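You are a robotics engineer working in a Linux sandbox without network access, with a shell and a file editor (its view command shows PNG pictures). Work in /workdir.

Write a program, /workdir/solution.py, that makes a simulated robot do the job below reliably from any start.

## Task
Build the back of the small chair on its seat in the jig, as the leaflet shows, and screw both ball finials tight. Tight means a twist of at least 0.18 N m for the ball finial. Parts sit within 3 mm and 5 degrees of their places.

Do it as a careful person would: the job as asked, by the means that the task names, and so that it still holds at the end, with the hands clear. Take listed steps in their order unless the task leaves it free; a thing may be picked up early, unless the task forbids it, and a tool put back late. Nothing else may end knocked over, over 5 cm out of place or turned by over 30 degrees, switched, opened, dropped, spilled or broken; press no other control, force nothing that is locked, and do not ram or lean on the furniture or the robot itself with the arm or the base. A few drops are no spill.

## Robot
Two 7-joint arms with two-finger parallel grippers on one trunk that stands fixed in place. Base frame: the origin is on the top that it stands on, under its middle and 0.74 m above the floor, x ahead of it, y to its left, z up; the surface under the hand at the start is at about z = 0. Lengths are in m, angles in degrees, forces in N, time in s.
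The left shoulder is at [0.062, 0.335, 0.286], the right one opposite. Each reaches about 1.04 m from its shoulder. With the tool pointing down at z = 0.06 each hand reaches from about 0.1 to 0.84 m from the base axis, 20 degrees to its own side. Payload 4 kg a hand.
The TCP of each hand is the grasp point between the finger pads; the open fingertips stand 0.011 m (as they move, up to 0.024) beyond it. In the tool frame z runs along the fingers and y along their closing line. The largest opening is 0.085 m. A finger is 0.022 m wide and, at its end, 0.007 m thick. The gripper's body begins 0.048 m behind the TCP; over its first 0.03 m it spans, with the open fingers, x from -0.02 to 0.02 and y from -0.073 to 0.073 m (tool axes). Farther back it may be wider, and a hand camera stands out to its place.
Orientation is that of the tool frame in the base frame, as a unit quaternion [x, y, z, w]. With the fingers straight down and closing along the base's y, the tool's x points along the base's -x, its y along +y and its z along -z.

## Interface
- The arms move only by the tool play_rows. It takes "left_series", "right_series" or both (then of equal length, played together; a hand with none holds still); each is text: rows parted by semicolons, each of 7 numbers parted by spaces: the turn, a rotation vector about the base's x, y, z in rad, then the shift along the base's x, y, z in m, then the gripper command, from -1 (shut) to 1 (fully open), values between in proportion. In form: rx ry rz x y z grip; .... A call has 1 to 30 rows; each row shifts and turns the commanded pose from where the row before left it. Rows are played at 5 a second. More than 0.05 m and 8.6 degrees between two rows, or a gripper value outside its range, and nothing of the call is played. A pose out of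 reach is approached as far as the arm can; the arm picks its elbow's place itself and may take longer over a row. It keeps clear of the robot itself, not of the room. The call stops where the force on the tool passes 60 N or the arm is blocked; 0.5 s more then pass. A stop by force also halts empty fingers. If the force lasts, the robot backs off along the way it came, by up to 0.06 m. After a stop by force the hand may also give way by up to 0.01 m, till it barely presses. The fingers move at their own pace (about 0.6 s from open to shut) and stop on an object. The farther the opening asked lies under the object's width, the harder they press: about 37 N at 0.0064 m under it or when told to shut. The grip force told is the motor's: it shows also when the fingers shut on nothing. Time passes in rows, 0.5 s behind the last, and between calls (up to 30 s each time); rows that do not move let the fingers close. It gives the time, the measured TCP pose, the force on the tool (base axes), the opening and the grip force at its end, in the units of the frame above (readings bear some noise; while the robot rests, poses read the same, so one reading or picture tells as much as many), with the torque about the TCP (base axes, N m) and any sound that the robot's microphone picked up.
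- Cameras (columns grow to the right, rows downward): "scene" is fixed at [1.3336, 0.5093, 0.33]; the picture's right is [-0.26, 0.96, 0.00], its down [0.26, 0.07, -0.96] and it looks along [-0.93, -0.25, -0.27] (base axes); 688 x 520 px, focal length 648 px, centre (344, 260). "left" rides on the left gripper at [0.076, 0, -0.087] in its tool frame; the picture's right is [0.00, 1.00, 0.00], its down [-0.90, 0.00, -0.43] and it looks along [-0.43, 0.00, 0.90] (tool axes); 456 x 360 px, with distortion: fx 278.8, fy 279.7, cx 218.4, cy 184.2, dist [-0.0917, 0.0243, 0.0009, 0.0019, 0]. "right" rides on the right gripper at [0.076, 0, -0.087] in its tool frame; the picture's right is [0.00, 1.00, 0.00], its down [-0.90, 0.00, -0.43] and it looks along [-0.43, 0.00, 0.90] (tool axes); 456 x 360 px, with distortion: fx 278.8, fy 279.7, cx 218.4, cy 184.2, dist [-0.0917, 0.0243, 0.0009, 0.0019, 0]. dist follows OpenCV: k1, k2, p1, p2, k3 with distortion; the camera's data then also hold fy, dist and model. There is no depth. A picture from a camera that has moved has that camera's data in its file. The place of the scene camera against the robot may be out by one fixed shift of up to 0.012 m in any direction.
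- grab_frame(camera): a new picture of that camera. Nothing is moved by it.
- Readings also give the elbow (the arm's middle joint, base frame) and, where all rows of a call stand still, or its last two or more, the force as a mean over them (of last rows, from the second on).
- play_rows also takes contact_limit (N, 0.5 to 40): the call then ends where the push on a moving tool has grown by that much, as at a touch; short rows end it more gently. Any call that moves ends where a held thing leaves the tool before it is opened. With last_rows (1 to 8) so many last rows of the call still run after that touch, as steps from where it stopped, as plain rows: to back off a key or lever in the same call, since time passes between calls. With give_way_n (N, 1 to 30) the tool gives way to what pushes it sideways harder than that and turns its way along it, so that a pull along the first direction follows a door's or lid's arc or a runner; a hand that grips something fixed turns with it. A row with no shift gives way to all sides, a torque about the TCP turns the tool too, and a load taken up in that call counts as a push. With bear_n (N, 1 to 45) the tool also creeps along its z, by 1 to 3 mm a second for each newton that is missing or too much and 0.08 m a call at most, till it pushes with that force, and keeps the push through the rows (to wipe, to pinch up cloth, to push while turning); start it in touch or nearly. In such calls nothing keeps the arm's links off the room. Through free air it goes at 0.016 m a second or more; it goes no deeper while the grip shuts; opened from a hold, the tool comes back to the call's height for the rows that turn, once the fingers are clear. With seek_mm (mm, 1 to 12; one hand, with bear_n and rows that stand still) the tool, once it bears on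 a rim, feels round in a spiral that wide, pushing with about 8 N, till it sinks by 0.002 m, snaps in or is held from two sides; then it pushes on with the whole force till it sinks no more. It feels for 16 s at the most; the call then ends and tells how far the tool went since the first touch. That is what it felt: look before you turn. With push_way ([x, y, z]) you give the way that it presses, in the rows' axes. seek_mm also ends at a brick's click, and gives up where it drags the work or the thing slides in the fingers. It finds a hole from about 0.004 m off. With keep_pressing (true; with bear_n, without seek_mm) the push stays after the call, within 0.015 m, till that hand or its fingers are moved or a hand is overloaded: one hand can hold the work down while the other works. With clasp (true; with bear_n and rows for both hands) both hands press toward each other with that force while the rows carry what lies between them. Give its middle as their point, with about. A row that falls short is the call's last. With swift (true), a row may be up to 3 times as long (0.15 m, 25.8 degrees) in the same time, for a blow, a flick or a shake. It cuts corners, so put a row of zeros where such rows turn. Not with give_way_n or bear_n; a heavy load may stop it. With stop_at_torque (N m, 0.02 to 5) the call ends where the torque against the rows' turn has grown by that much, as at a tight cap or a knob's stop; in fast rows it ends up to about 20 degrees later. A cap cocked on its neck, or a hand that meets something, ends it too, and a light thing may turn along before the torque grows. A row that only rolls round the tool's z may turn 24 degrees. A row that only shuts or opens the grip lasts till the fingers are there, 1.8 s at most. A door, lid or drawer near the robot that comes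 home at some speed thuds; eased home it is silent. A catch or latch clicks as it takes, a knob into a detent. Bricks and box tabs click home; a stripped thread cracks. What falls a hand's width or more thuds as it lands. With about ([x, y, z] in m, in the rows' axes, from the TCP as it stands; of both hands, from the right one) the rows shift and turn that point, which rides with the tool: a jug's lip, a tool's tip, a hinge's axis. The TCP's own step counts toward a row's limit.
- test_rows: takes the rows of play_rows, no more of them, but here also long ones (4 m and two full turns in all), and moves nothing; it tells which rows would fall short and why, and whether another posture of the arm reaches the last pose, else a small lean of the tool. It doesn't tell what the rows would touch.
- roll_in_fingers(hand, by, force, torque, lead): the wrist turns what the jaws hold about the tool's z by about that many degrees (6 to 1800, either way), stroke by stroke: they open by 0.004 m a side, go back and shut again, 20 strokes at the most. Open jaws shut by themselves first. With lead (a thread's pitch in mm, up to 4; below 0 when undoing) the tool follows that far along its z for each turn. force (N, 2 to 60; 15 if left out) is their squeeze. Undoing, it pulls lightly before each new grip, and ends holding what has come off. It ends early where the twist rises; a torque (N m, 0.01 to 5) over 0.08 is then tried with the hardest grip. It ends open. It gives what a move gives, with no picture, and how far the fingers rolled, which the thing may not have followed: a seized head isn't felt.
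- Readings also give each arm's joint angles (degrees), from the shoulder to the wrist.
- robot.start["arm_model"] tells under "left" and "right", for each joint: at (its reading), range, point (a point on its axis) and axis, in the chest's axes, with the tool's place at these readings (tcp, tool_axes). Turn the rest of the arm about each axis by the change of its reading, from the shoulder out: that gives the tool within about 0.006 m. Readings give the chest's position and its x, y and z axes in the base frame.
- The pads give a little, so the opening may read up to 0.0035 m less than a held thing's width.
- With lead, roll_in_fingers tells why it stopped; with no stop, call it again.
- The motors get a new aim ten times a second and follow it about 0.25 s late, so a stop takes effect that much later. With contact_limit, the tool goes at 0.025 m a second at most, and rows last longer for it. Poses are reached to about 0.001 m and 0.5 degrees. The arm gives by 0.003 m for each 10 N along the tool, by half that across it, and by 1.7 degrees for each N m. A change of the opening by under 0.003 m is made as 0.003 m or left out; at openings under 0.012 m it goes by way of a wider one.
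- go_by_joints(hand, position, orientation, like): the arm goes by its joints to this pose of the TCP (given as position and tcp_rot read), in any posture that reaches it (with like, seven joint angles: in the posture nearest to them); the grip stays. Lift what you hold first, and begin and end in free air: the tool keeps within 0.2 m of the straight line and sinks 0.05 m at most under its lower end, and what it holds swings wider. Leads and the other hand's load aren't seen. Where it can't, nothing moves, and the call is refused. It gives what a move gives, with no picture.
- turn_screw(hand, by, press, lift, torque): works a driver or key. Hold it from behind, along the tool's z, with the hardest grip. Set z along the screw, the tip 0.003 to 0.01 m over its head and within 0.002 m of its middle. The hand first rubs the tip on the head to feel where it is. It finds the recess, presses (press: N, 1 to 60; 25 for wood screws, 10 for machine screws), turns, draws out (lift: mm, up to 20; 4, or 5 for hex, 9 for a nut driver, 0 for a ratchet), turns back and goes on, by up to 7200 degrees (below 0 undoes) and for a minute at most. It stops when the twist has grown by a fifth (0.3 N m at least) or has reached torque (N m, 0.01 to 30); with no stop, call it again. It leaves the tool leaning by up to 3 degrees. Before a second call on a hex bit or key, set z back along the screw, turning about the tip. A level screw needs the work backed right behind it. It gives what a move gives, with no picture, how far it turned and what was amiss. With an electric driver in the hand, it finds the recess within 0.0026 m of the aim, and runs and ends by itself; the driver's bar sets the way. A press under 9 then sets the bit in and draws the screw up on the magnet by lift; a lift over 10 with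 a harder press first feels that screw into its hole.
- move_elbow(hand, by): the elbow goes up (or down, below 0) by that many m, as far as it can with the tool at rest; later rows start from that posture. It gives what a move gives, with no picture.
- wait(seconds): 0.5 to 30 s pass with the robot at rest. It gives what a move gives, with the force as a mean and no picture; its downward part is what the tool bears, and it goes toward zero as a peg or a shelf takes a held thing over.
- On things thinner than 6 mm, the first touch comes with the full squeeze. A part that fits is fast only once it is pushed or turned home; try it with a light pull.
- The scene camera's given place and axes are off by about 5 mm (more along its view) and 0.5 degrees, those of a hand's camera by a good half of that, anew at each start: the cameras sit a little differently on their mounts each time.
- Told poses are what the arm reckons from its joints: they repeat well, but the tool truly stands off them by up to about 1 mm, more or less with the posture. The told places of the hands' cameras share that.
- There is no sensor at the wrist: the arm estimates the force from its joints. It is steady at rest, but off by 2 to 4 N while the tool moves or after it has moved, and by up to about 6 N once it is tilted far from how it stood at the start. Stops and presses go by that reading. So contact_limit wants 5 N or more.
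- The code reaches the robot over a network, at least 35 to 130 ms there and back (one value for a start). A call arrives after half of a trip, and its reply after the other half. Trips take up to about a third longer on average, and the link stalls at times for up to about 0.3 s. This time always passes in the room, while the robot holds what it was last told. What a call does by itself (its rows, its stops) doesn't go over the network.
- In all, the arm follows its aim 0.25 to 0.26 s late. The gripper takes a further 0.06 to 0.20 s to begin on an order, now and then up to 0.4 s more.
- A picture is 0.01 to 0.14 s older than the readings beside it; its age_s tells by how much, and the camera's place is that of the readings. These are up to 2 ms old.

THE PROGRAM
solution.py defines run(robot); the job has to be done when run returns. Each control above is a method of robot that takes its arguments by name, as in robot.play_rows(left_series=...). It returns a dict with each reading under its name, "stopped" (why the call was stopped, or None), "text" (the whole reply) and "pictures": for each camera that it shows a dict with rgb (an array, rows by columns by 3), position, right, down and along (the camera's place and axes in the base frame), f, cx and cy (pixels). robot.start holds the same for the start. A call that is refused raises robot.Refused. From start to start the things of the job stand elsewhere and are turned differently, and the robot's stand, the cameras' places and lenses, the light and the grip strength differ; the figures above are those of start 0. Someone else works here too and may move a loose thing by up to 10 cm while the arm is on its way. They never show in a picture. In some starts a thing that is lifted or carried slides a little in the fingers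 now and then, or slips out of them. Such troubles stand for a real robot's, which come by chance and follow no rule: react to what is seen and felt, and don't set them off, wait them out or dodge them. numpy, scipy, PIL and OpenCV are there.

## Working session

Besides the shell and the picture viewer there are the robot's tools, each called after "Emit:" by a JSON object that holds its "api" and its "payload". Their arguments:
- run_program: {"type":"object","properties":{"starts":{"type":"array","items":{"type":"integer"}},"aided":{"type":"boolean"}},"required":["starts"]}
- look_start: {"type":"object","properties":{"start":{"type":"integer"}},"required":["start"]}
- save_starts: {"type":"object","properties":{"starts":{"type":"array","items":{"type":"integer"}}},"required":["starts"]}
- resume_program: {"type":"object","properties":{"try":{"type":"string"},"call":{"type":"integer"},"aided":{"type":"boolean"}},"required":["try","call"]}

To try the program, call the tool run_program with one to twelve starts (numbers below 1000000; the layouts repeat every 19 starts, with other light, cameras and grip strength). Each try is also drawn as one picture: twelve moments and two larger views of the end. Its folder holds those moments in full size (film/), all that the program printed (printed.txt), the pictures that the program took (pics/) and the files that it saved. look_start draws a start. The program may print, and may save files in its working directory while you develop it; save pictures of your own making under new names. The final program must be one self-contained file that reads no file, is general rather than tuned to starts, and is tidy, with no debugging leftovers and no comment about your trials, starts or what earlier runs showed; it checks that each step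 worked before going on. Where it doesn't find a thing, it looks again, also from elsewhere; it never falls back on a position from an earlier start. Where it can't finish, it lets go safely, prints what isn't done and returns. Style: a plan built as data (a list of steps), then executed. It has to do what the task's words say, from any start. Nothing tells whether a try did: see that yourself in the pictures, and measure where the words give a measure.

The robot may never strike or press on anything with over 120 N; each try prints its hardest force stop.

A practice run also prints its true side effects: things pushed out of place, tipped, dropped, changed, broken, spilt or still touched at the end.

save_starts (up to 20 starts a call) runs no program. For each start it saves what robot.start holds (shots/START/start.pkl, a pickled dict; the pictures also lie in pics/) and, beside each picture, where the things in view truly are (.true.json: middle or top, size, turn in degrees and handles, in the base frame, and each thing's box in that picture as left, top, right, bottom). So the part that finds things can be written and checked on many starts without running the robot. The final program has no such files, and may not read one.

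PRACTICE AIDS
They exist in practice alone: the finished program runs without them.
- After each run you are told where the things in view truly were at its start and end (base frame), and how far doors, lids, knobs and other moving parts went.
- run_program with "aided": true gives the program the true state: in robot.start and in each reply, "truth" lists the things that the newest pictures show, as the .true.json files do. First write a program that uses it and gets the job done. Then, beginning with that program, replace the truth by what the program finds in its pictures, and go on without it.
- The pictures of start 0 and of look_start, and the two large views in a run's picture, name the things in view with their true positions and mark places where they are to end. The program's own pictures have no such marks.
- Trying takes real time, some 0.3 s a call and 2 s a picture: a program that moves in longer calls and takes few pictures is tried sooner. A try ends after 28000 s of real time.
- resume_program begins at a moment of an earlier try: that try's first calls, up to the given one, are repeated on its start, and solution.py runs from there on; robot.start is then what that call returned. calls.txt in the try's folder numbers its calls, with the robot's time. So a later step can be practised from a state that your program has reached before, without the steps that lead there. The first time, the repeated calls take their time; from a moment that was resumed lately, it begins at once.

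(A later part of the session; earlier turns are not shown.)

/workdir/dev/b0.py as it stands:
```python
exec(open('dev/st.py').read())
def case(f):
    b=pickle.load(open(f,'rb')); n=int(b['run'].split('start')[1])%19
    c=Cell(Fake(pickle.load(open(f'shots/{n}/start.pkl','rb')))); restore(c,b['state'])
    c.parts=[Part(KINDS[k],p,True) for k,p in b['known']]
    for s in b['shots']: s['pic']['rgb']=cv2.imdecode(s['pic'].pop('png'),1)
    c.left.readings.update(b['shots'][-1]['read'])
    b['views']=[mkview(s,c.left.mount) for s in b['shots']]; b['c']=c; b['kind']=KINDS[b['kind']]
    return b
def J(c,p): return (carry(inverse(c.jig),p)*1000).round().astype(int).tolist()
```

```bash
cd /workdir; sed -n 331,620p src/70_cell.py; cat src/80_plan.py; cat dev/mk.sh dev/hook.py dev/wrap.py dev/inj.py
```

```text
                hand.feel(raised(hand.aim, -height() - 2 * MM), 10, FINE)
        return height()

    def insert(self, hand, part, hold, pecks):
        """Peck round till a part goes in. Each touch on the rim of a shallow hole tells anew how it is held."""
        if not 0 < hold.lead < SHALLOW:
            return any(self.lower(hand, part, hold, aside) < 5 * MM or not hold.lead for aside in pecks)
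        for aside in [ON_RIM, *(pecks[:1] if part.kind is POST else pecks), pecks[0]]:
            height = self.lower(hand, part, hold, aside)
            if aside is not ON_RIM and height < 0.45 * hold.lead:
                return True
            part.local = inverse(hand.pose) @ raised(part.pose, hold.lead - height)
        return False

    def carry_low(self, hand, part, hold):
        """Carry a part low to beside its goal, so that a slip is no long fall.

        What can roll goes behind the jig, away from the table's edge, if there is room.
        """
        def stop(along, back):
            beside = shift(*self.jig[:3, :3] @ (along, back, 0)) @ hold.pose @ inverse(part.local)
            poses = [raised(beside, foot - there[2]) for foot in np.arange(0.05, min(there[2] + 0.02, 0.14), 0.01)]
            return next((pose for pose in poses if hand.ease(pose) > 0 and hand.passes(
                room, raised([pose] * 6, np.arange(6) * 0.04), 14 * MM, SAG)), None)

        here, there = carry(inverse(self.jig), [part.pose[:3, 3], hold.pose[:3, 3]])
        room, corner = self.room(hand), math.copysign(0.21 + part.kind.size[0] / 4, here[0]) - there[0]
        lanes = [[stop(0, -0.12)]]
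        if abs(here[0]) > 0.19 or here[1] > there[1]:
            lanes = [[stop(corner, back), stop(0, back)] for back in [0.09] * part.kind.round + [-0.12]]
        for pose in min(lanes, key=lambda lane: lane[-1] is None):
            if pose is not None:
                hand.go(pose, room)

    def put(self, hand, part, hold, watched=False):
        """Set a held part down, or push it home, and let it go."""
        for pecks in PECKS:
            tool = hold.pose @ inverse(part.local)
            self.travel(hand, hand.lifted(tool, tool[2, 3] + hold.lead + HOVER))
            if watched:
                self.travel(self.right, self.lookout)
                self.watch(part)
            if self.insert(hand, part, hold, pecks):
                break
        else:
            raise Setback(f"the {part.kind.name} does not go in")
        part.leave(hold.pose)
        hand.jaws(hold.opening)
        self.withdraw(hand)

    def free_holes(self, part):
        """The poses that the rack has free for a part."""
        room = Room([thing for thing in self.things(part) if thing[0] is not RACK])
        return [self.rack @ pose for kind, pose in RACK_HOLES
                if kind is part.kind and room.clear(kind.solid, self.rack @ pose, 2 * MM)]

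    def lay_bys(self, part, lying, spot):
        """The poses in which a part, turned like this, lies clear at a spot on the table or the seat."""
        solid, room = part.kind.solid, Room(self.things(part))
        lying = lying @ shift(*-solid.middle)
        lying = raised(lying, -carry(lying, solid.corners)[:, 2].min())
        poses = [self.jig @ place(*spot) @ yaw @ lying for yaw in half_turns(12)]
        return [pose for pose in poses if room.clear(solid, raised(pose, 0.011), 0.01) and (
            np.abs(carry(inverse(self.jig) @ pose, solid.corners)[:, 1]).max() < 0.13 if spot is ON_SEAT
            else self.table.within(carry(pose, solid.corners), -0.04).all())]

    def detour(self, hand, part, end):
        """This hand's way to a stand from which the left can take a part on: a hole in the rack, or a lay-by."""
        start, lying = self.stand(hand, part, part.pose), laid_flat(part.kind, part.pose)
        holes = [self.stand(self.left, part, pose) for pose in self.free_holes(part)]
        way, least = NO_ROUTE, np.inf
        for poses in itertools.chain([self.free_holes(part)], (self.lay_bys(part, lying, spot) for spot in LAY_BYS)):
            for pose in poses:
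                first = route(start, self.stand(hand, part, pose), least)
                if first.take:
                    stop = self.stand(self.left, part, pose)
                    onward = min(route(stop, stand, least - first.cost).cost + extra for stand, extra in
                                 [(end, 0)] + [(hole, 10) for hole in holes if not stop.lead])
                    if first.cost + onward < least:
                        way, least = first, first.cost + onward
            if least < 14:
                break
        return way

    def shoves(self, part):
        """The ways and lengths by which a part may be pushed, those that leave it most in the open first."""
        solid, things = part.kind.solid, self.things(part)
        room, options = Room(things), []
        foot = carry(part.pose, solid.middle) * (1, 1, 0) + lowest(solid, part.pose) * Z
        bearings = [*azimuth(part.pose[:3, :3] @ part.kind.axis) + np.array([0, 180]),
                    *azimuth(self.jig[:3, 0]) + np.arange(0, 360, 30)]
        for way in map(heading, bearings):
            for run in np.arange(0.01, 0.22, 0.01):
                moved = shift(*way * run + 3 * MM * Z) @ part.pose
                if not (room.clear(solid, moved, 0) and self.table.within(foot[None] + way * run + 0.05 * Z, -0.06)):
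                    break
                if round(run / 0.01) % 3 == 0:
                    free = np.mean([room.clear(solid, shift(*reach * heading(bearing) + rise * Z) @ moved, 0)
                                    for bearing in range(0, 360, 45) for reach, rise in ((0.025, 0), (0.05, 0.04))])
                    borne = inside(things, foot[None] + way * run, 3 * MM)[0]
                    options.append((free + 0.3 * borne - 0.7 * run + 0.1 * RANDOM.random(), way, run))
        return [option[1:] for option in sorted(options, key=lambda option: -option[0])]

    def nudge(self, part):
        """Push a part that no grasp fits toward the open, with the shut fingers."""
        hand, solid, fist = self.left, part.kind.solid, gripper(0)
        room, alone = Room(self.things(part)), Room([(solid, part.pose)])
        foot = carry(part.pose, solid.middle) * (1, 1, 0) + (lowest(solid, part.pose) + 3 * MM) * Z
        for (way, run), lean, aside, yaw in itertools.product(
                self.shoves(part), (0, 30, 55), (0, 5, -5), half_turns(4)):
            tool = frame(way, -Z, (0, 0, 0)) @ turn(Y, lean) @ yaw
            tool[:3, 3] = foot + aside * MM * np.cross(Z, way) - lowest(fist, tool)
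            if hand.ease(tool) < 0:
                continue
            track = (shift(*-way * back) @ tool for back in np.arange(0, 0.25, 0.005))
            touch = next(pose for pose in track if alone.clear(fist, pose, 3 * MM))
            end = shift(*way * run) @ touch
            start = next((pose for pose in itertools.islice(track, 16) if all(
                each.clear(fist, raised(pose, height), MM) for height in np.arange(0, 0.25, 0.02)
                for each in (room, alone))), None)
            if start is None:
                continue
            path = between(start, end, 0.01)
            if hand.ease(np.array([raised(start, HOVER), *path])).min() > 0 and all(
                    room.clear(fist, pose, MM) for pose in path):
                break
        else:
            raise Setback(f"there is no way to grasp the {part.kind.name}")
        hand.jaws(0)
        self.travel(hand, raised(start, HOVER))
        hand.settle(raised(start, HOVER), fingertip(0) * MM * Z)
        if not hand.feel(raised(hand.aim, -HOVER), 8):
            hand.feel(shift(*(end - start)[:3, 3]) @ hand.aim, 12)
            part.leave(shift(*way * run) @ part.pose)
            hand.feel(shift(*(start - hand.aim)[:3, 3] * (1, 1, 0)) @ hand.aim, 12)
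        self.withdraw(hand)

    def roll_over(self, part):
        """Turn a fallen rail by a quarter toward upright: the right hand takes it over and sets it down."""
        kind, (giver, taker) = part.kind, self.hands
        start = self.stand(giver, part, part.pose)
        lying = turn(X, 90) if part.pose[2, 2] < -0.7 else shift()
        rests = [self.stand(taker, part, pose) for pose in self.lay_bys(part, lying, ON_SEAT)]
        gives = sorted((hold for rest in rests for hold in itertools.islice(rest.ranked(), 40)), key=lambda hold: hold.cost)
        room, spots = Room(self.things(part)), [carry(self.jig, (0, -0.1, z)) for z in (0.17, 0.25)]
        for take, give in itertools.product(itertools.islice(start.ranked(), 12), gives):
            first, second = take.grasp, give.grasp
            if abs(first.pose[:3, 2] @ second.pose[:3, 2]) > 0.3 or not all(
                    Room([(gripper(first.width + 30), first.pose @ shift(z=-away))]).clear(
                        gripper(OPEN), second.pose @ shift(z=-back), 8 * MM)
                    for away, back in ((0, 0), (0, 0.03), (0, 0.06), (0.03, 0), (0.06, 0))):
                continue
            for pose in meetings(giver, taker, first, second, spots):
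                if room.clear(kind.solid, pose, 0.04) and all(
                        room.clear(gripper(OPEN), pose @ grasp.pose, 0.02) for grasp in (first, second)):
                    self.hand_over(part, take, pose, give)
                    return True
        return False

    def hand_over(self, part, take, meeting, give):
        giver, taker = self.hands
        self.pick(giver, part, take)
        self.travel(giver, meeting @ take.grasp.pose)
        self.travel(taker, meeting @ give.grasp.pose @ shift(z=-0.07))
        self.watch(part)
        taker.move(part.pose @ give.grasp.pose @ shift(z=-0.045))
        if taker.feel(part.pose @ give.grasp.pose, 8):
            raise Setback(f"the right hand met the {part.kind.name} too early")
        local = self.shut_on(taker, part, give._replace(pose=part.pose, opening=OPEN))
        giver.load = None
        part.join(taker, local)
        self.taken = give
        giver.jaws(min(take.grasp.width + 30, OPEN))
        giver.move(giver.aim @ shift(z=-0.07), 0.015)
        giver.jaws(OPEN)
        self.stand_back()
        self.put(taker, part, give)

    def stand_back(self):
        self.travel(self.left, self.left.home(45))

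    @contextmanager
    def trying(self, part, hold):
        """If what follows fails, other than by a slip, this pose of the tool is shunned from then on."""
        try:
            yield
        except Setback:
            if part.lost_at is None:
                self.shunned.append(hold.pose @ hold.grasp.pose)
            raise

    def shift_part(self, hand, part, way, watched=False):
        with self.trying(part, way.take):
            self.pick(hand, part, way.take)
        with self.trying(part, way.give):
            if watched:
                self.carry_low(hand, part, way.give)
            self.put(hand, part, way.give, watched)

    def bring(self, part, goal):
        """Take a part to its goal, or, where no grasp serves at both ends, a step nearer."""
        start = self.stand(self.left, part, part.pose, (self.right.solid, self.right.pose))
        end = self.stand(self.left, part, goal, (self.right.solid, self.lookout))
        way = route(start, end)
        if way.take:
            self.shift_part(self.left, part, way, watched=True)
            return True
        self.travel(self.right, self.wayside)
        if part.kind.axis[0] and part.pose[2, 2] < 0.7 and self.roll_over(part):
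            return False
        for hand in self.hands:
            way = self.detour(hand, part, end)
            if way.take:
                if hand is self.right:
                    self.stand_back()
                self.shift_part(hand, part, way)
                return False
        part.sure = False
        self.nudge(part)
        return False

    def set_in(self, part, goal, thread=0.0):
        """Get a part to sit at its goal, or by its thread's length over it."""
        for _ in range(6):
            if not part.sure:
                self.locate(part, goal)
            if part.sits(goal, thread):
                return
            if self.bring(part, raised(goal, thread)):
                self.inspect(part, goal, thread)
        raise Setback(f"the {part.kind.name} does not come to sit in its place")

    # -------------------------------------------------------------------------- steps

    def next_part(self, kind, goal):
        """The loose part of this kind that is to be found again, or else the nearest."""
        return min((part for part in self.parts if part.kind is kind and not part.built),
                   key=lambda part: (part.lost_at is None, apart(part.pose, goal)[0]))

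    def build(self, kind, spot):
        goal = self.jig @ place(*spot)
        part = self.next_part(kind, goal)
        self.set_in(part, goal)
        part.leave(goal, sure=True)
        part.built = True

    def screw_on(self, kind, spot, thread):
        goal, hand = self.jig @ place(*spot), self.left
        part = self.next_part(kind, goal)
        self.set_in(part, goal, thread * MM)
        hold = next(self.stand(hand, part, raised(goal, np.clip(part.off(goal)[1], 0, thread * MM))).ranked(), None)
        if not hold:
            raise Setback(f"the {kind.name} is out of reach")
        with self.trying(part, hold):
            self.reach_for(hand, part, hold)
            tight = hand.screw()
            hand.jaws(hold.opening)
            self.withdraw(hand)
            self.inspect(part, goal)
            if not (tight and part.sits(goal)):
                raise Setback(f"the {kind.name} is not tight")
        part.leave(goal, sure=True)
        part.built = True

    def check(self):
        """Look the whole back over once more."""
        self.travel(self.right, self.wayside)
        views = self.look_round(self.left, np.vstack([carry(part.pose, part.kind.ends) for part in self.parts]), 0.38, 3)
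        for part in self.parts:
            found = fit(views, part.kind.solid, part.pose, (1, 1, 3, 1, 1, 1), self.things(part))
            if found.quality < 0.42 or not Part(part.kind, found.pose).sits(part.pose):
                raise Setback(f"a {part.kind.name} is not seen in its place")

    def let_go(self):
        """Empty the hands safely: what they hold goes back to where it came from, or down till it touches."""
        for hand in self.hands:
            part = hand.load
            try:
                if part:
                    self.put(hand, part, self.taken)
            except (Setback, self.robot.Refused):
                if hand.load:
                    part.lose()
                    hand.feel(raised(hand.aim, -0.3), 8)
                    hand.jaws(round(hand.width) + 10)
            if hand.opening < OPEN:
                self.withdraw(hand)


# ------------------------------------------------------------------------------- the plan

Step = namedtuple("Step", "title action arguments")

# A part's spot is that of its foot in the jig's frame; for a finial, its thread's length follows. All in mm.
PLAN = [
    Step("find the jig and the parts", Cell.survey, ()),
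    Step("first post", Cell.build, (POST, (125, 95, 19))),
    Step("second post", Cell.build, (POST, (-125, 95, 19))),
    Step("lower rail", Cell.build, (RAIL, (0, 95, 71))),
    Step("first spindle", Cell.build, (SPINDLE, (88, 95, 79))),
    Step("second spindle", Cell.build, (SPINDLE, (52, 95, 79))),
    Step("third spindle", Cell.build, (SPINDLE, (-52, 95, 79))),
    Step("fourth spindle", Cell.build, (SPINDLE, (-88, 95, 79))),
    Step("splat", Cell.build, (SPLAT, (0, 95, 79))),
    Step("crest rail", Cell.build, (CREST, (0, 95, 212))),
    Step("first finial", Cell.screw_on, (FINIAL, (125, 95, 242), 6)),
    Step("second finial", Cell.screw_on, (FINIAL, (-125, 95, 242), 6)),
    Step("look the back over", Cell.check, ()),
]
ATTEMPTS = 8


def carry_out(cell, step):
    for _ in range(ATTEMPTS):
        try:
            cell.let_go()
            step.action(cell, *step.arguments)
            print(f"done: {step.title}")
            return True
        except (Setback, cell.robot.Refused) as setback:
            print(f"{step.title}: {setback}")
    return False


def run(robot):
    cell = Cell(robot)
    left_over = list(itertools.dropwhile(lambda step: carry_out(cell, step), PLAN))
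    if left_over:
        print("not done:", ", ".join(step.title for step in left_over))
    try:
        cell.let_go()
        cell.travel(cell.right, cell.wayside)
    except (Setback, robot.Refused) as setback:
        print(f"clearing the hands: {setback}")
#!/bin/sh
cd /workdir; cat src/*.py dev/hook.py dev/wrap.py "$@" > solution.py; python3 -m py_compile solution.py && echo built

# ---- dev hooks
import pickle, time
np.set_printoptions(precision=2, suppress=True, linewidth=220)
SHOTS=[]; LOG=[]; say=print
def print(*a): LOG.append(' '.join(str(x) for x in a))
class Spy:
    def __init__(s,robot):
        s.robot=robot; s.start=robot.start; s.Refused=robot.Refused; s.last=dict(robot.start); s.n=0; s.truth=robot.start.get('truth'); s.text=''
    def __getattr__(s,name):
        def f(**k):
            s.n+=1
            out=getattr(s.robot,name)(**k); s.text=out['text']
            if name=='grab_frame':
                s.last.update(out)
                pic=dict(out['pictures'][k['camera']]); pic['png']=cv2.imencode('.png',np.asarray(pic.pop('rgb'),np.uint8))[1]
                SHOTS.append(dict(pic=pic,cam=k['camera'],tag=str(s.n),truth=out.get('truth'),read={a:b for a,b in s.last.items() if a not in('pictures','text','truth','arm_model')}))
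            elif name=='test_rows':
                if 'every row' not in out['text']: print('   [%d] test_rows:'%s.n,out['text'][:160].replace('\n',' | '))
            else:
                s.last.update(out)
                if name not in('play_rows','wait'): print('   [%d] %s'%(s.n,name),out['stopped'],out['text'].split('chest axes')[-1].split('\n',1)[-1][:200].replace('\n',' | ') if name!='go_by_joints' else '')
                elif out['stopped'] and 'contact_limit' not in k: print('   [%d] STOP'%s.n,out['stopped'][:200])
            if out.get('truth'): s.truth=out['truth']
            return out
        return f
def save_shots():
    pickle.dump(SHOTS,open('shots.pkl','wb')); open('log.txt','w').write('\n'.join(LOG)+'\n')
    say(' | '.join(l[:90] for l in LOG if l[:1]!=' ' and not l.startswith(('done','stopped')))[-600:])

# ---- dev wrapper
import traceback
VERBOSE=False
def kind_of(n): return POST if 'post' in n else SPINDLE if 'spindle' in n else SPLAT if 'splat' in n else RAIL if 'lower' in n else CREST if 'crest' in n else FINIAL if 'finial' in n else None
def terr(kind,pose):
    best=None
    for t in SPY.truth or []:
        if kind_of(t['name']) is kind:
            d=carry(pose,kind.solid.middle)-np.array(t['centre'])
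            if best is None or np.linalg.norm(d)<best[0]: best=(np.linalg.norm(d),'err%s tilt%s/%.0f'%((d*1000).round(1),t.get('tilt'),np.degrees(np.arccos(np.clip(pose[2,2],-1,1)))))
    return best[1] if best else ''
def log(*a): print('   [%d %.0fs]'%(SPY.n,SPY.last['t']),*a)
def wrap(cls,name,after=None,before=None):
    f=getattr(cls,name)
    def g(self,*a,**k):
        b=before(self,*a,**k) if before else None
        out=f(self,*a,**k)
        if after: after(self,out,b,*a,**k)
        return out
    setattr(cls,name,g)
LASTFIT=[None]
_best_fit=best_fit
def best_fit(*a,**k):
    LASTFIT[0]=_best_fit(*a,**k); return LASTFIT[0]
def q(): return 'q%.2f n%d'%LASTFIT[0][1:]
def _survey(c,*_):
    log('jig',(c.jig[:3,3]*1000).round(1),'yaw %.2f'%azimuth(c.jig[:3,0]),'rack',(carry(inverse(c.jig),c.rack[:3,3])*1000).round(1),'%.2f'%azimuth(c.rack[:3,0]),'lost',[p.kind.name for p in c.parts if p.lost_at is not None])
    for h in c.hands: log(h.side,(h.mount.error[:3]*1000).round(1),np.degrees(h.mount.error[3:]).round(2),'cast %.2f'%h.mount.cast)
wrap(Cell,'post_lookout',_survey)
wrap(Cell,'confirm',lambda c,o,b,p,g:log('confirm',p.kind.name,o,q(),terr(p.kind,p.pose)))
wrap(Cell,'watch',lambda c,o,b,p,*a:log('watch',q(),'seen',((LASTFIT[0].pose-b)[:3,3]*1000).round(1),'%.1f'%apart(LASTFIT[0].pose,b)[1],'MOVED' if apart(p.pose,b)[0]>1e-4 else '',terr(p.kind,p.pose)),lambda c,p,*a:p.pose)
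wrap(Cell,'inspect',lambda c,o,b,p,goal,*a:log('inspect',q(),'off',(np.array(p.off(goal))*(1000,1000,1)).round(1),terr(p.kind,p.pose)))
wrap(Cell,'pick',lambda c,o,b,h,p,hold:log('picked',p.kind.name,'tilt %.0f cost %.1f open %d width %.1f'%(np.degrees(np.arccos(np.clip(-h.pose[2,2],-1,1))),hold.cost,hold.opening,h.width)))
wrap(Cell,"search",lambda c,o,b,v,k,*g:log('search',k.name,[('%.2f'%f.quality,f.count) for f in o[:3]]))
wrap(Cell,'lower',lambda c,o,b,h,p,hold,a:log('lower',a,'h %.1f of %.0f'%(o*1000,hold.lead*1000),'w %.1f'%h.width))
wrap(Hand,'screw',lambda h,o,b:log('screw',o,'q7 %.0f'%h.read('joint angles')[6],'w %.1f'%h.width))
_follow=Hand.follow
def follow(h,path):
    q0=h.read('joint angles')
    try: _follow(h,path)
    except Setback as e:
        log('follow failed',len(path),'goal',path[-1][:3,3],path[-1][:3,2],'miss',((h.pose-path[-1])[:3,3]*1000).round(1),'%.1f'%apart(h.pose,path[-1])[1],'q',q0.round(),h.read('joint angles').round(),'min ease %.0f'%h.ease(np.array(path),180).min(),SPY.text.split('chest axes')[-1].split('\n',1)[-1][:200].replace('\n',' | '))
        raise
Hand.follow=follow
_shut=Cell.shut_on
def shut_on(c,h,p,hold):
    w=[]; j=h.jaws
    def jaws(o): j(o); w.append(round(h.width,1))
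    h.jaws=jaws
    try: return _shut(c,h,p,hold)
    except Setback: log('shut widths',w,'expected',hold.grasp.width,'miss',((h.pose-hold.pose@hold.grasp.pose)[:3,3]*1000).round(1)); raise
    finally: del h.jaws
Cell.shut_on=shut_on
STATES=[]
KINDS={k.name:k for k in (POST,SPINDLE,SPLAT,RAIL,CREST,FINIAL)}
def snap(c,*a):
    if c.lookout is None: return
    STATES.append(dict(n=SPY.n,jig=c.jig,rack=c.rack,leaflet=c.fixtures[2][1],table=c.table.corners[ConvexHull(c.table.corners).vertices]/MM,lookout=c.lookout,
        mounts=[(h.mount.error.copy(),h.mount.cast) for h in c.hands],shunned=list(c.shunned),parts=[(p.kind.name,p.rest,p.sure,p.lost_at,p.built) for p in c.parts]))
def restore(c,s):
    c.jig,c.rack,c.lookout,c.shunned,c.unknown=s['jig'],s['rack'],s['lookout'],list(s['shunned']),[]
    c.table=Solid([s['table']],spacing=1000); c.fixtures=[(JIG,c.jig),(RACK,c.rack),(LEAFLET,s['leaflet'])]
    for h,(e,cast) in zip(c.hands,s['mounts']): h.mount.error,h.mount.cast=e.copy(),cast
    c.parts=[]
    for n,rest,sure,lost,built in s['parts']:
        p=Part(KINDS[n],rest,sure); p.lost_at,p.built=lost,built; c.parts.append(p)
wrap(Cell,'next_part',None,snap)
_run=run
def run(robot):
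    global SPY
    SPY=Spy(robot)
    try: _run(SPY)
    except Exception: print(traceback.format_exc()[-1500:])
    log('end; cpu %.0f'%time.process_time())
    save_shots(); pickle.dump(STATES,open('states.pkl','wb'))

# ---- fault injection
INJECT={SPINDLE:2,SPLAT:2,FINIAL:2}; ROWS=55; LANE=0.6; SCREW=False
RNG=None; COUNT=[None]; DROPS={}; POLICY=['']
def J(c,p): return (carry(inverse(c.jig),p)*1000).round().astype(int)
_shift_part=Cell.shift_part; _carry_low=Cell.carry_low
def carry_low(c,h,p,hold):
    if POLICY[0]=='lane': _carry_low(c,h,p,hold)
Cell.carry_low=carry_low
def shift_part(c,h,p,way,watched=False):
    global RNG,CELL
    CELL=c
    if RNG is None: RNG=np.random.default_rng(int(np.sum(SPY.start['pictures']['scene']['rgb'])))
    POLICY[0]='lane' if RNG.random()<LANE else 'high'
    COUNT[0]=int(RNG.integers(3,ROWS)) if watched and DROPS.get(p,0)<INJECT.get(p.kind,0) else None
    try: return _shift_part(c,h,p,way,watched)
    finally: COUNT[0]=None
Cell.shift_part=shift_part
_watch=Cell.watch
def watch(c,p):
    COUNT[0]=None; _watch(c,p)
Cell.watch=watch
_play=Hand.play
def play(h,poses,**o):
    if h.load and COUNT[0] is not None and not o:
        if COUNT[0]<len(poses):
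            n=COUNT[0]; COUNT[0]=None; p=h.load; DROPS[p]=DROPS.get(p,0)+1
            k=max(0,n-20)
            if k: _play(h,poses[:k])
            rows=h.series(poses[k:n+2])[h.side+'_series'].split('; '); g=2*min(h.width+6,85)/85-1
            rows=[r if i<n-k else r.rsplit(' ',1)[0]+' %.4f'%g for i,r in enumerate(rows)]
            h.call('play_rows',**{h.side+'_series':'; '.join(rows)}); h.aim=h.pose
            at=J(CELL,p.pose[:3,3]); h.call('wait',seconds=6)
            T=SPY.grab_frame(camera='scene')['truth']; SHOTS.pop()
            T=[t for t in T if kind_of(t['name']) is p.kind and not any(o is not p and np.linalg.norm(carry(o.pose,o.kind.solid.middle)-t['centre'])<0.012 for o in CELL.parts)]
            print('DROP',p.kind.name,POLICY[0],'row',n,'at',at,'->',[(J(CELL,np.array(t['centre'])).tolist(),t['tilt']) for t in T])
            if any(t['centre'][2]<-0.1 and tuple(t['centre']) not in GONE for t in T): p.gone=True; GONE.update(tuple(t['centre']) for t in T if t['centre'][2]<-0.1)
            poses=[h.aim]*4
        else: COUNT[0]-=len(poses)
    return _play(h,poses,**o)
GONE=set()
Hand.play=play
def _found(c,o,b,p,g):
    if o and b: print('FOUND',p.kind.name,J(c,carry(p.pose,p.kind.solid.middle)),'up',(inverse(c.jig)@p.pose)[:3,2].round(2))
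    if o: p.was_lost=False
wrap(Cell,'confirm',_found,lambda c,p,g:getattr(p,'was_lost',False))
wrap(Part,'lose',lambda p,o,b:setattr(p,'was_lost',True))
if not SCREW:
    def screw_on(c,kind,spot,thread):
        goal=c.jig@place(*spot); part=c.next_part(kind,goal); c.set_in(part,goal,thread*MM); part.built=True
    PLAN[:]=[Step(s.title,screw_on,s.arguments) if s.action is Cell.screw_on else s for s in PLAN[:-1]]
def carry_out(cell, step):
    nowhere=0
    for _ in range(ATTEMPTS+2):
        try:
            cell.let_go(); step.action(cell, *step.arguments); print(f"done: {step.title}"); return True
        except (Setback, cell.robot.Refused) as setback:
            print(f"{step.title}: {setback}"); nowhere+='nowhere' in str(setback) or 'no way' in str(setback)
        if nowhere>1 or any(getattr(p,'gone',0) and not p.built for p in cell.parts): break
    if not step.arguments or step.arguments[0] in (POST,RAIL): return False
    p=cell.next_part(step.arguments[0],cell.jig@place(*step.arguments[1]))
    p=next((o for o in cell.parts if o in DROPS and not o.built),p); p.built=True; print('GIVEN UP',step.title); return True
def save_shots():
    pickle.dump(SHOTS,open('shots.pkl','wb')); open('log.txt','w').write('\n'.join(LOG)+'\n')
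```

```bash
cd /workdir; export OMP_NUM_THREADS=1; cat dev/nom.py; cat dev/wi.py; cat dev/b1.py; cat dev/sv.py; (time python3 dev/nom.py "range(0,19)") 2>&1 | tail -30
```

```text
# nominal kinematic run: rows and foot heights per carry
import sys; A=sys.argv[1:]; sys.argv=['x']
exec(open('dev/wi.py').read().split("if __name__")[0])
H=[]
def play(h,poses,**k):
    for T in poses:
        setpose(h,T)
        if h.load: H.append(carry(h.load.pose,h.load.kind.solid.corners)[:,2].min())
Hand.play=play
for i in eval(A[0]):
    c=cell_for(i); setpose(c.right,c.lookout,0); setpose(c.left,c.left.home(-20),0); out=[]; t0=time.time()
    for step in PLAN[1:-1]:
        k,spot=step.arguments[:2]; g=c.jig@place(*spot); H.clear(); TRACE.clear()
        try: p=c.next_part(k,g); c.set_in(p,g,0.006*(k is FINIAL))
        except Setback as e: out.append('FAIL %s %s'%(k.name,e)); break
        except ValueError: continue
        p.leave(g,True); p.built=True; out.append("%s%d:%s"%(k.name[:2],len(H),'/'.join('%.0f'%(x*1000) for x in np.percentile(H,[25,50,75]))))
    print(i,*out,'%.0fs'%(time.time()-t0))
# what-if: kinematic stand-in, random resting poses
import sys; ARGS=sys.argv[1:]; sys.argv=['x','[]']
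exec(open('dev/t3.py').read())
def setpose(h,T,q7=None):
    h.readings[h.side+'_position']=T[:3,3]; h.readings[h.side+'_tcp_rot']=Rotation.from_matrix(T[:3,:3]).as_quat(); h.aim=T
    h.readings[h.side+'_elbow']=h.shoulder+h.elbow(T); q=np.array(h.readings[h.side+'_joint angles'],float); tw=h.wrist_angles(T)[2]
    q[2]=0; q[6]=h.senses[1]*(tw if q7 is not None else tw+360*round((h.senses[1]*q[6]-tw)/360)); h.readings[h.side+'_joint angles']=q
def play(h,poses,**k):
    for T in poses: setpose(h,T)
Hand.play=play; Hand.reaches=lambda h,path: h.ease(np.array(path),181).min()>-3
def call(h,control,**k):
    if control=='go_by_joints': setpose(h,shift(*k['position'])@turn(Rotation.from_quat(k['orientation']).as_rotvec()),0)
Hand.call=call
def jaws(h,o): h.opening=o; h.readings[h.side+'_width']=o*MM
Hand.jaws=jaws
TRACE=[]
def reach_for(c,h,p,hold): h.jaws(hold.opening); c.travel(h,raised(hold.pose@hold.grasp.pose,HOVER)); h.play([hold.pose@hold.grasp.pose]); TRACE.append('%s:%d'%(desc(hold),hold.grasp.width))
def shut_on(c,h,p,hold): h.jaws(hold.grasp.width); return inverse(hold.grasp.pose)
def insert(c,h,p,hold,pecks): h.play([hold.pose@inverse(p.local)]); TRACE.append('>'+desc(hold)); return True
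Cell.reach_for,Cell.shut_on,Cell.insert=reach_for,shut_on,insert
Cell.watch=lambda c,p:None
def locate(c,p,goal): c.travel(c.right,c.wayside); p.sure=True
Cell.locate=locate
def inspect(c,p,*a): c.travel(c.right,c.lookout); p.sure=True
Cell.inspect=inspect
def random_rest(c,part,rng):
    k=part.kind; room=Room(c.things(part))
    while True:
        if k.axis[0]: R=turn(X,rng.choice([0,90,270,180] if k is RAIL else [0,90,270]))
        else: R=turn(X,{POST:92,SPINDLE:92,SPLAT:90,FINIAL:83}[k])
        T=c.jig@place(rng.uniform(-450,500),rng.uniform(-170,330),0)@turn(Z,rng.uniform(0,360))@R@shift(*-k.solid.middle)
        T=raised(T,-carry(T,k.solid.corners)[:,2].min())
        for z in (0,0.037,0.024):
            P=raised(T,z); mid=carry(P,k.solid.middle)*(1,1,0)+(z-0.002)*Z
            if room.clear(k.solid,raised(P,0.0006),0.0003) and (z==0 or any(s.within(carry(inverse(p),mid)[None],0)[0] for s,p in c.fixtures[:2])): return P
def trial(layout,stage,seed):
    rng=np.random.default_rng(seed); c=cell_for(layout); TRACE.clear()
    for step in PLAN[1:stage]:
        k,spot=step.arguments[:2]; g=c.jig@place(*spot); p=c.next_part(k,g); p.leave(g,True); p.built=True
    k,spot=PLAN[stage].arguments[:2]; g=c.jig@place(*spot); p=c.next_part(k,g); p.leave(random_rest(c,p,rng),True)
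    setpose(c.right,c.wayside,0); setpose(c.left,c.left.home(-20),0); return c,p,g,0.006*(k is FINIAL)
if __name__=='__main__' and ARGS:
    from collections import Counter
    tally=Counter()
    for seed in range(*eval(ARGS[1])):
        stages=eval(ARGS[0]); stage=stages[seed%len(stages)]; c,p,g,th=trial(seed%19,stage,seed); P=inverse(c.jig)@p.pose; t0=time.time(); msgs=[]
        for _ in range(4):
            try: c.let_go(); c.set_in(p,g,th); break
            except Setback as e: msgs.append(str(e)[-22:])
        key='ok' if not msgs else 'late' if len(msgs)<4 else 'FAIL'; tally[p.kind.name,key]+=1
        if msgs or len(ARGS)>2: print(seed,stage,p.kind.name,key,(carry(P,p.kind.solid.middle)*1000).round(),'az%.0f up%.0f'%(azimuth(P[:3,:3]@p.kind.axis),np.degrees(np.arccos(P[2,2].clip(-1,1)))),dict(Counter(msgs)),*TRACE[:8],'%.0fs'%(time.time()-t0),flush=True)
    print(sorted(tally.items()))
exec(open('dev/b0.py').read())
k,m=int(sys.argv[1]),int(sys.argv[2]); pat=sys.argv[3] if len(sys.argv)>3 else ''
for f in sorted(glob.glob(f'bench/*{pat}*.pkl'))[k::m]:
    b=case(f); c=b['c']; t0=time.time(); kind=b['kind']
    if not b['loose']: continue
    C=np.array([t['centre'] for t in b['loose']])
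    if len(b['views'])==4:
        A=sum(np.eye(3)-np.outer(v.pose[:3,2],v.pose[:3,2]) for v in b['views']); spot=np.linalg.solve(A,sum((np.eye(3)-np.outer(v.pose[:3,2],v.pose[:3,2]))@v.pose[:3,3] for v in b['views']))
        pts=lattice(spot,0.3,np.arange(0.004,0.28 if kind.dark else 0.15,0.004),4*MM)
    else: pts=lattice(c.table.middle,max(c.table.high-c.table.middle),np.arange(0.005,0.06,0.005),5*MM)
    F=c.search(b['views'],kind,find_lumps(b['views'],kind,pts,c.table,c.things())+(find_rods(b['views'],kind,spot,c.jig,c.things()) if len(b['views'])==4 and not kind.dark else []))
    d=[np.linalg.norm(C-carry(x.pose,kind.solid.middle),axis=1).min()*1000 for x in F]
    print('OK ' if d and d[0]<7 else 'ok2' if min(d[:2]+[99])<12 else 'BAD',f[6:-4],kind.name,len(b['views']),[(J(c,p),t['tilt']) for p,t in zip(C,b['loose'])],['q%.2f m%.0f d%.0f'%(x.quality,merit(x),e) for x,e in zip(F[:3],d)],'%.0fs'%(time.time()-t0),flush=True)
# offline replay of the survey: python3 dev/sv.py RUN...
exec(open('dev/st.py').read())
def replay(run):
    S=[s for s in load(run) if s['cam']=='left'][:14]; n=int(run.split('start')[1])%19
    c=Cell(Fake(pickle.load(open(f'shots/{n}/start.pkl','rb'))))
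    c.views=[mkview(s,c.left.mount) for s in S]; c.truth=alltruth(S)
    c.scan=lambda: c.views[:10]; c.look_round=lambda *a: c.views[10:]; c.post_lookout=lambda: None
    return c
def report(run):
    c=replay(run); t0=time.time()
    try: c.survey()
    except Setback as e: print(run,'FAIL',e); return c
    true=seat_true(c.truth); lf=tru(c.truth,'leaflet')[0]; L=c.fixtures[2][1] if len(c.fixtures)>2 else shift()
    out=['%s cast %.2f jig %s %.1f leaf %.0f/%.0f'%(run,c.left.mount.cast,((c.jig-true)[:2,3]*1000).round(1),azimuth(c.jig[:3,0])-45,np.linalg.norm(L[:2,3]-lf['centre'][:2])*1000,(azimuth(L[:3,0])-lf['yaw']+180)%360-180)]
    for p in c.parts[7:]:
        d=min(np.linalg.norm(carry(p.pose,p.kind.solid.middle)-t['centre']) for t in c.truth if kind_of(t['name']) is p.kind)
        out.append('LOST' if p.lost_at is not None else '%.0f%s'%(d*1000,'' if p.kind is FINIAL or p.pose[2,2]>0.95 else '!'))
    print(*out,'%.0fs'%(time.time()-t0)); return c
if __name__=='__main__':
    for r in sys.argv[1:]: report(r)
0 po30:84/89/89 po25:67/104/104 lo105:90/95/95 sp42:50/54/74 sp41:50/59/74 sp39:62/65/74 sp40:50/74/74 sp36:74/85/94 cr56:55/90/139 fi73:50/155/239 fi51:56/96/244 9s
1 po30:84/89/89 po25:67/104/104 lo107:90/95/95 sp42:50/54/74 sp41:50/59/74 sp39:62/65/74 sp40:50/74/74 sp36:74/85/94 cr60:84/90/124 fi51:52/57/191 fi64:47/62/93 6s
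2 po30:84/89/89 po25:67/104/104 lo62:90/90/112 sp42:50/54/74 sp41:50/59/74 sp39:62/65/74 sp40:50/74/74 sp36:74/85/94 cr109:83/85/90 fi55:49/57/135 fi66:56/133/213 6s
3 po30:84/89/89 po25:67/104/104 lo60:90/95/95 sp44:65/74/80 sp41:59/74/79 sp39:62/65/74 sp40:50/74/74 sp36:74/85/94 cr60:66/90/124 fi37:50/74/248 fi50:56/103/244 7s
4 po30:84/89/89 po25:67/104/104 lo57:90/90/125 sp42:50/54/74 sp41:50/59/74 sp39:62/65/74 sp40:50/74/74 sp36:74/85/94 cr48:78/90/169 fi50:46/56/192 fi60:54/62/249 6s
5 po30:84/89/89 po23:55/97/104 lo74:90/95/206 sp48:74/104/134 sp46:74/94/134 sp39:74/74/120 sp38:74/74/93 sp36:74/85/94 cr60:70/90/124 fi39:53/58/249 fi114:44/47/84 7s
6 po30:84/89/89 po25:67/104/104 lo72:90/90/209 sp42:50/54/74 sp41:50/59/74 sp39:62/65/74 sp40:50/74/74 sp36:74/85/94 cr52:62/90/154 fi34:74/183/276 fi64:54/62/87 7s
7 po30:84/89/89 po23:55/97/104 lo60:90/95/95 sp50:74/89/134 sp46:74/94/134 sp39:62/65/74 sp38:74/74/93 sp36:74/85/94 cr61:55/90/120 fi62:56/87/136 fi46:56/241/309 8s
8 po30:84/89/89 po25:67/104/104 lo57:84/90/90 sp42:50/54/74 sp41:50/59/74 sp39:62/65/74 sp40:50/74/74 sp36:74/85/94 cr60:84/90/124 fi43:48/50/195 fi48:55/150/249 7s
9 po30:84/89/89 po23:55/97/104 lo60:81/90/90 sp48:74/104/134 sp46:74/94/134 sp39:74/74/120 sp38:74/74/93 sp36:74/85/94 cr46:82/90/176 fi49:53/58/168 fi54:50/244/256 6s
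10 po30:84/89/89 po23:55/97/104 lo72:90/95/185 sp48:74/104/134 sp46:74/94/134 sp39:74/74/120 sp38:74/74/93 sp36:74/85/94 cr59:70/90/127 fi45:54/58/166 fi70:45/70/90 6s
11 po30:84/89/89 po25:67/104/104 lo59:90/95/95 sp42:50/54/74 sp41:50/59/74 sp39:62/65/74 sp40:50/74/74 sp36:74/85/94 cr61:84/90/120 fi68:49/139/215 fi60:50/82/215 13s
12 po30:84/89/89 po25:67/104/104 lo53:76/84/105 sp42:50/54/74 sp41:50/59/74 sp39:62/65/74 sp40:50/74/74 sp36:74/85/94 cr107:83/85/90 fi51:53/57/155 fi59:57/75/248 7s
13 po30:84/89/89 po25:67/104/104 lo60:90/95/95 sp42:50/54/74 sp41:50/59/74 sp39:62/65/74 sp40:50/74/74 sp36:74/85/94 cr106:83/85/90 fi50:53/57/170 fi64:50/54/194 9s
14 po30:84/89/89 po25:67/104/104 lo75:90/95/198 sp42:50/54/74 sp41:50/59/74 sp39:62/65/74 sp40:50/74/74 sp36:74/85/94 cr57:70/90/135 fi54:55/57/135 fi62:50/52/63 6s
15 po30:84/89/89 po25:67/104/104 lo75:90/95/215 sp42:50/54/74 sp41:50/59/74 sp39:62/65/74 sp40:50/74/74 sp36:74/85/94 cr58:70/90/131 fi70:50/53/90 fi58:50/83/219 10s
16 po30:84/89/89 po25:67/104/104 lo60:84/90/90 sp42:50/54/74 sp41:50/59/74 sp37:50/65/74 sp42:50/74/74 sp36:74/85/94 cr59:84/90/127 fi74:50/52/89 fi106:46/49/87 8s
17 po30:84/89/89 po25:67/104/104 lo59:90/90/95 sp42:50/54/74 sp41:50/59/74 sp37:50/65/74 sp42:50/74/74 sp36:74/85/94 cr62:90/90/140 fi66:48/56/90 fi88:50/53/199 34s
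18 po30:84/89/89 po25:67/104/104 lo72:90/95/173 sp42:50/54/74 sp41:50/59/74 sp39:62/65/74 sp40:50/74/74 sp36:74/85/94 cr57:70/90/135 fi59:57/69/101 fi73:56/65/117 7s

real	2m50.314s
user	2m50.011s
sys	0m0.146s
```

```bash
cd /workdir; export OMP_NUM_THREADS=1; (nohup sh -c 'python3 dev/b1.py 0 1 > /tmp/b1_all.txt 2>&1' >/dev/null 2>&1 &); (nohup sh -c 'python3 dev/wi.py "[4,5,6,7,8,10,11,1,2,3,9]" "(0,330)" > /tmp/wi_all.txt 2>&1' >/dev/null 2>&1 &) ; cat src/*.py > solution.py; python3 -m py_compile solution.py && echo ok; ls
```

```text
ok
__pycache__
bench
bench_x
dev
pics
runs
shots
solution.py
src
start0
```

Emit:
{"api": "run_program", "payload": {"starts": [100,101,102]}}

```text
start 100: the program ran to its end; ended at 1147 s after 531 calls; force stops 0; side effects: none; picture: runs/034_start100/film.png
truly, at the start (base frame, m): chair post middle [0.049, -0.12, 0.123], turned 45.0 degrees; chair post middle [0.099, -0.071, 0.123], turned 45.0 degrees; lower back rail middle [0.514, 0.211, 0.01], turned 136.0 degrees; turned spindle middle [0.073, -0.188, 0.084], turned 45.0 degrees; turned spindle middle [0.105, -0.157, 0.084], turned 45.0 degrees; turned spindle middle [0.136, -0.126, 0.084], turned 45.0 degrees; turned spindle middle [0.167, -0.095, 0.084], turned 45.0 degrees; vase splat middle [0.17, -0.191, 0.084], turned 45.0 degrees; arched crest rail middle [0.566, 0.251, 0.023], turned 139.0 degrees; ball finial middle [0.63, 0.368, 0.013], turned -116.0 degrees; ball finial middle [0.606, 0.303, 0.013], turned 65.0 degrees; small chair seat middle [0.361, 0.064, 0.025], turned 45.0 degrees; leaflet middle [0.381, 0.546, 0.133], turned 57.0 degrees
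truly, at the end (base frame, m): chair post middle [0.205, 0.043, 0.136], turned 44.0 degrees; chair post middle [0.382, 0.22, 0.136], turned 43.0 degrees; lower back rail middle [0.294, 0.132, 0.081], turned -135.0 degrees; turned spindle middle [0.231, 0.069, 0.151], turned 47.0 degrees; turned spindle middle [0.257, 0.095, 0.151], turned 45.0 degrees; turned spindle middle [0.331, 0.169, 0.151], turned 45.0 degrees; turned spindle middle [0.356, 0.194, 0.151], turned 45.0 degrees; vase splat middle [0.294, 0.132, 0.151], turned 45.0 degrees; arched crest rail middle [0.293, 0.132, 0.235], turned -135.0 degrees; ball finial middle [0.205, 0.043, 0.261], turned -59.0 degrees; ball finial middle [0.382, 0.22, 0.261], turned -5.0 degrees; small chair seat middle [0.361, 0.064, 0.025], turned 45.0 degrees
done: find the jig and the parts
done: first post
done: second post
done: lower rail
done: first spindle
done: second spindle
done: third spindle
fourth spindle: the fingers met something over the spindle
done: fourth spindle
done: splat
done: crest rail
done: first finial
done: second finial
done: look the back over

start 101: the program ran to its end; ended at 1665 s after 864 calls; force stops 0; side effects: none; picture: runs/034_start101/film.png
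truly, at the start (base frame, m): chair post middle [0.12, -0.05, 0.123], turned 45.0 degrees; chair post middle [0.17, 0.0, 0.123], turned 45.0 degrees; lower back rail middle [0.583, 0.301, 0.01], turned -39.0 degrees; turned spindle middle [0.144, -0.117, 0.084], turned 45.0 degrees; turned spindle middle [0.175, -0.086, 0.084], turned 45.0 degrees; turned spindle middle [0.206, -0.055, 0.084], turned 45.0 degrees; turned spindle middle [0.238, -0.024, 0.084], turned 45.0 degrees; vase splat middle [0.24, -0.12, 0.084], turned 45.0 degrees; arched crest rail middle [0.757, 0.534, 0.023], turned 96.0 degrees; ball finial middle [0.755, 0.326, 0.013], turned -62.0 degrees; ball finial middle [0.615, 0.385, 0.013], turned -18.0 degrees; leaflet middle [0.486, 0.645, 0.133], turned 47.0 degrees; small chair seat middle [0.431, 0.134, 0.025], turned 45.0 degrees
truly, at the end (base frame, m): chair post middle [0.276, 0.113, 0.136], turned 44.0 degrees; chair post middle [0.452, 0.29, 0.136], turned 43.0 degrees; lower back rail middle [0.364, 0.202, 0.081], turned 45.0 degrees; turned spindle middle [0.302, 0.14, 0.151], turned 31.0 degrees; turned spindle middle [0.328, 0.165, 0.151], turned 31.0 degrees; turned spindle middle [0.401, 0.238, 0.151], turned 30.0 degrees; turned spindle middle [0.427, 0.264, 0.151], turned 31.0 degrees; vase splat middle [0.364, 0.202, 0.151], turned 45.0 degrees; arched crest rail middle [0.364, 0.202, 0.235], turned 45.0 degrees; ball finial middle [0.276, 0.113, 0.261], turned -48.0 degrees; ball finial middle [0.452, 0.29, 0.261], turned -1.0 degrees; small chair seat middle [0.431, 0.134, 0.025], turned 45.0 degrees
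done: find the jig and the parts
done: first post
done: second post
lower rail: the lower rail is no longer where it was
done: lower rail
done: first spindle
done: second spindle
done: third spindle
fourth spindle: the spindle slipped out of the fingers
done: fourth spindle
done: splat
done: crest rail
first finial: the finial slipped out of the fingers
done: first finial
done: second finial
done: look the back over

start 102: the program ran to its end; ended at 1189 s after 535 calls; force stops 0; side effects: none; picture: runs/034_start102/film.png
truly, at the start (base frame, m): chair post middle [0.049, -0.12, 0.123], turned 45.0 degrees; chair post middle [0.099, -0.071, 0.123], turned 45.0 degrees; lower back rail middle [0.533, 0.237, 0.01], turned 128.0 degrees; turned spindle middle [0.073, -0.188, 0.084], turned 45.0 degrees; turned spindle middle [0.105, -0.157, 0.084], turned 45.0 degrees; turned spindle middle [0.136, -0.126, 0.084], turned 45.0 degrees; turned spindle middle [0.167, -0.095, 0.084], turned 45.0 degrees; vase splat middle [0.17, -0.191, 0.084], turned 45.0 degrees; arched crest rail middle [0.576, 0.285, 0.023], turned 136.0 degrees; ball finial middle [0.57, 0.453, 0.013], turned 56.0 degrees; ball finial middle [0.612, 0.391, 0.013], turned -113.0 degrees; leaflet middle [0.424, 0.539, 0.133], turned 46.0 degrees; small chair seat middle [0.361, 0.064, 0.025], turned 45.0 degrees
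truly, at the end (base frame, m): chair post middle [0.205, 0.043, 0.136], turned 43.0 degrees; chair post middle [0.382, 0.219, 0.136], turned 44.0 degrees; lower back rail middle [0.293, 0.131, 0.081], turned 45.0 degrees; turned spindle middle [0.231, 0.069, 0.151], turned 45.0 degrees; turned spindle middle [0.257, 0.094, 0.151], turned 48.0 degrees; turned spindle middle [0.33, 0.168, 0.151], turned 45.0 degrees; turned spindle middle [0.356, 0.193, 0.151], turned 45.0 degrees; vase splat middle [0.294, 0.131, 0.151], turned 45.0 degrees; arched crest rail middle [0.294, 0.131, 0.235], turned -135.0 degrees; ball finial middle [0.205, 0.043, 0.261], turned 70.0 degrees; ball finial middle [0.382, 0.22, 0.261], turned 129.0 degrees; small chair seat middle [0.361, 0.064, 0.025], turned 45.0 degrees
done: find the jig and the parts
done: first post
done: second post
done: lower rail
done: first spindle
done: second spindle
done: third spindle
done: fourth spindle
done: splat
done: crest rail
done: first finial
done: second finial
done: look the back over
```

```bash
cd /workdir; cat /tmp/wi_all.txt; echo; grep -c . /tmp/b1_all.txt; grep -v '^OK' /tmp/b1_all.txt; pgrep -af python3; ls runs/034_start101
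```

```text
20 3 lower rail FAIL [ -12. -109.   47.] az-172 up180 {'me to sit in its place': 4} t15 c0.8:30 >t0 c0.8 87s
Traceback (most recent call last):
  File "/workdir/dev/wi.py", line 48, in <module>
    try: c.let_go(); c.set_in(p,g,th); break
                     ~~~~~~~~^^^^^^^^
  File "<string>", line 1672, in set_in
  File "<string>", line 1662, in bring
  File "<string>", line 1559, in nudge
StopIteration

225
BAD 029_start14_0144 lower rail 4 [([240, 58, 10], 0)] [] 7s
ok2 029_start16_0482 post 4 [([-261, 16, 34], 92)] ['q0.67 m134 d7', 'q0.64 m118 d11', 'q0.57 m63 d32'] 7s
BAD 031_start53_0195 spindle 4 [([323, -85, 8], 92)] ['q0.55 m38 d179', 'q0.54 m32 d168'] 6s
BAD 031_start53_0314 spindle 4 [([-77, 51, 45], 92)] ['q0.63 m98 d15', 'q0.59 m72 d16', 'q0.53 m45 d22'] 5s
BAD 031_start53_0350 spindle 10 [([-77, 51, 45], 92)] [] 1s
BAD 031_start53_0396 spindle 10 [([-77, 51, 45], 92)] ['q0.55 m22 d486'] 2s
BAD 031_start53_0507 spindle 10 [([-107, 118, 82], 15), ([-77, 51, 45], 92)] [] 1s
BAD 031_start53_0552 spindle 10 [([-107, 118, 82], 15), ([-77, 51, 45], 92)] ['q0.56 m20 d426'] 2s
BAD 031_start53_1030 finial 10 [([-96, 100, 258], 73)] [] 1s
BAD 031_start53_1057 finial 4 [([-96, 100, 258], 73)] [] 1s
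BAD 031_start53_1091 finial 10 [([-96, 100, 258], 73)] [] 1s
BAD 031_start54_0275 spindle 10 [([-60, 5, 45], 92)] [] 1s
BAD 031_start54_0385 spindle 10 [([72, -51, 45], 92)] [] 1s
BAD 031_start57_0307 spindle 10 [([105, 17, 68], 113)] [] 1s
BAD 031_start57_0352 spindle 10 [([105, 17, 68], 113)] [] 1s
BAD 031_start58_0375 spindle 10 [([48, 16, 68], 113)] [] 1s
BAD 031_start58_0420 spindle 10 [([48, 16, 68], 113)] [] 1s
BAD 031_start58_0593 spindle 10 [([112, 11, 45], 92), ([48, 16, 68], 113)] [] 1s
BAD 031_start58_0640 spindle 10 [([112, 11, 45], 92), ([48, 16, 68], 113)] [] 1s
BAD 031_start60_0649 spindle 10 [([-95, 130, 64], 30)] [] 1s
BAD 031_start63_0873 splat 10 [([7, 97, 95], 90)] [] 2s
BAD 031_start65_0301 spindle 10 [([-55, 182, 72], 0)] [] 1s
BAD 031_start66_0219 spindle 10 [([103, 121, 80], 21)] [] 1s
BAD 031_start66_0270 spindle 4 [([103, 121, 80], 21)] [] 4s
BAD 031_start66_0303 spindle 10 [([103, 121, 80], 21)] [] 1s
BAD 031_start66_0835 spindle 10 [([-99, 95, 155], 10), ([102, 122, 80], 22)] [] 1s
calls.txt
film
film.png
pics
printed.txt
solution.py
```

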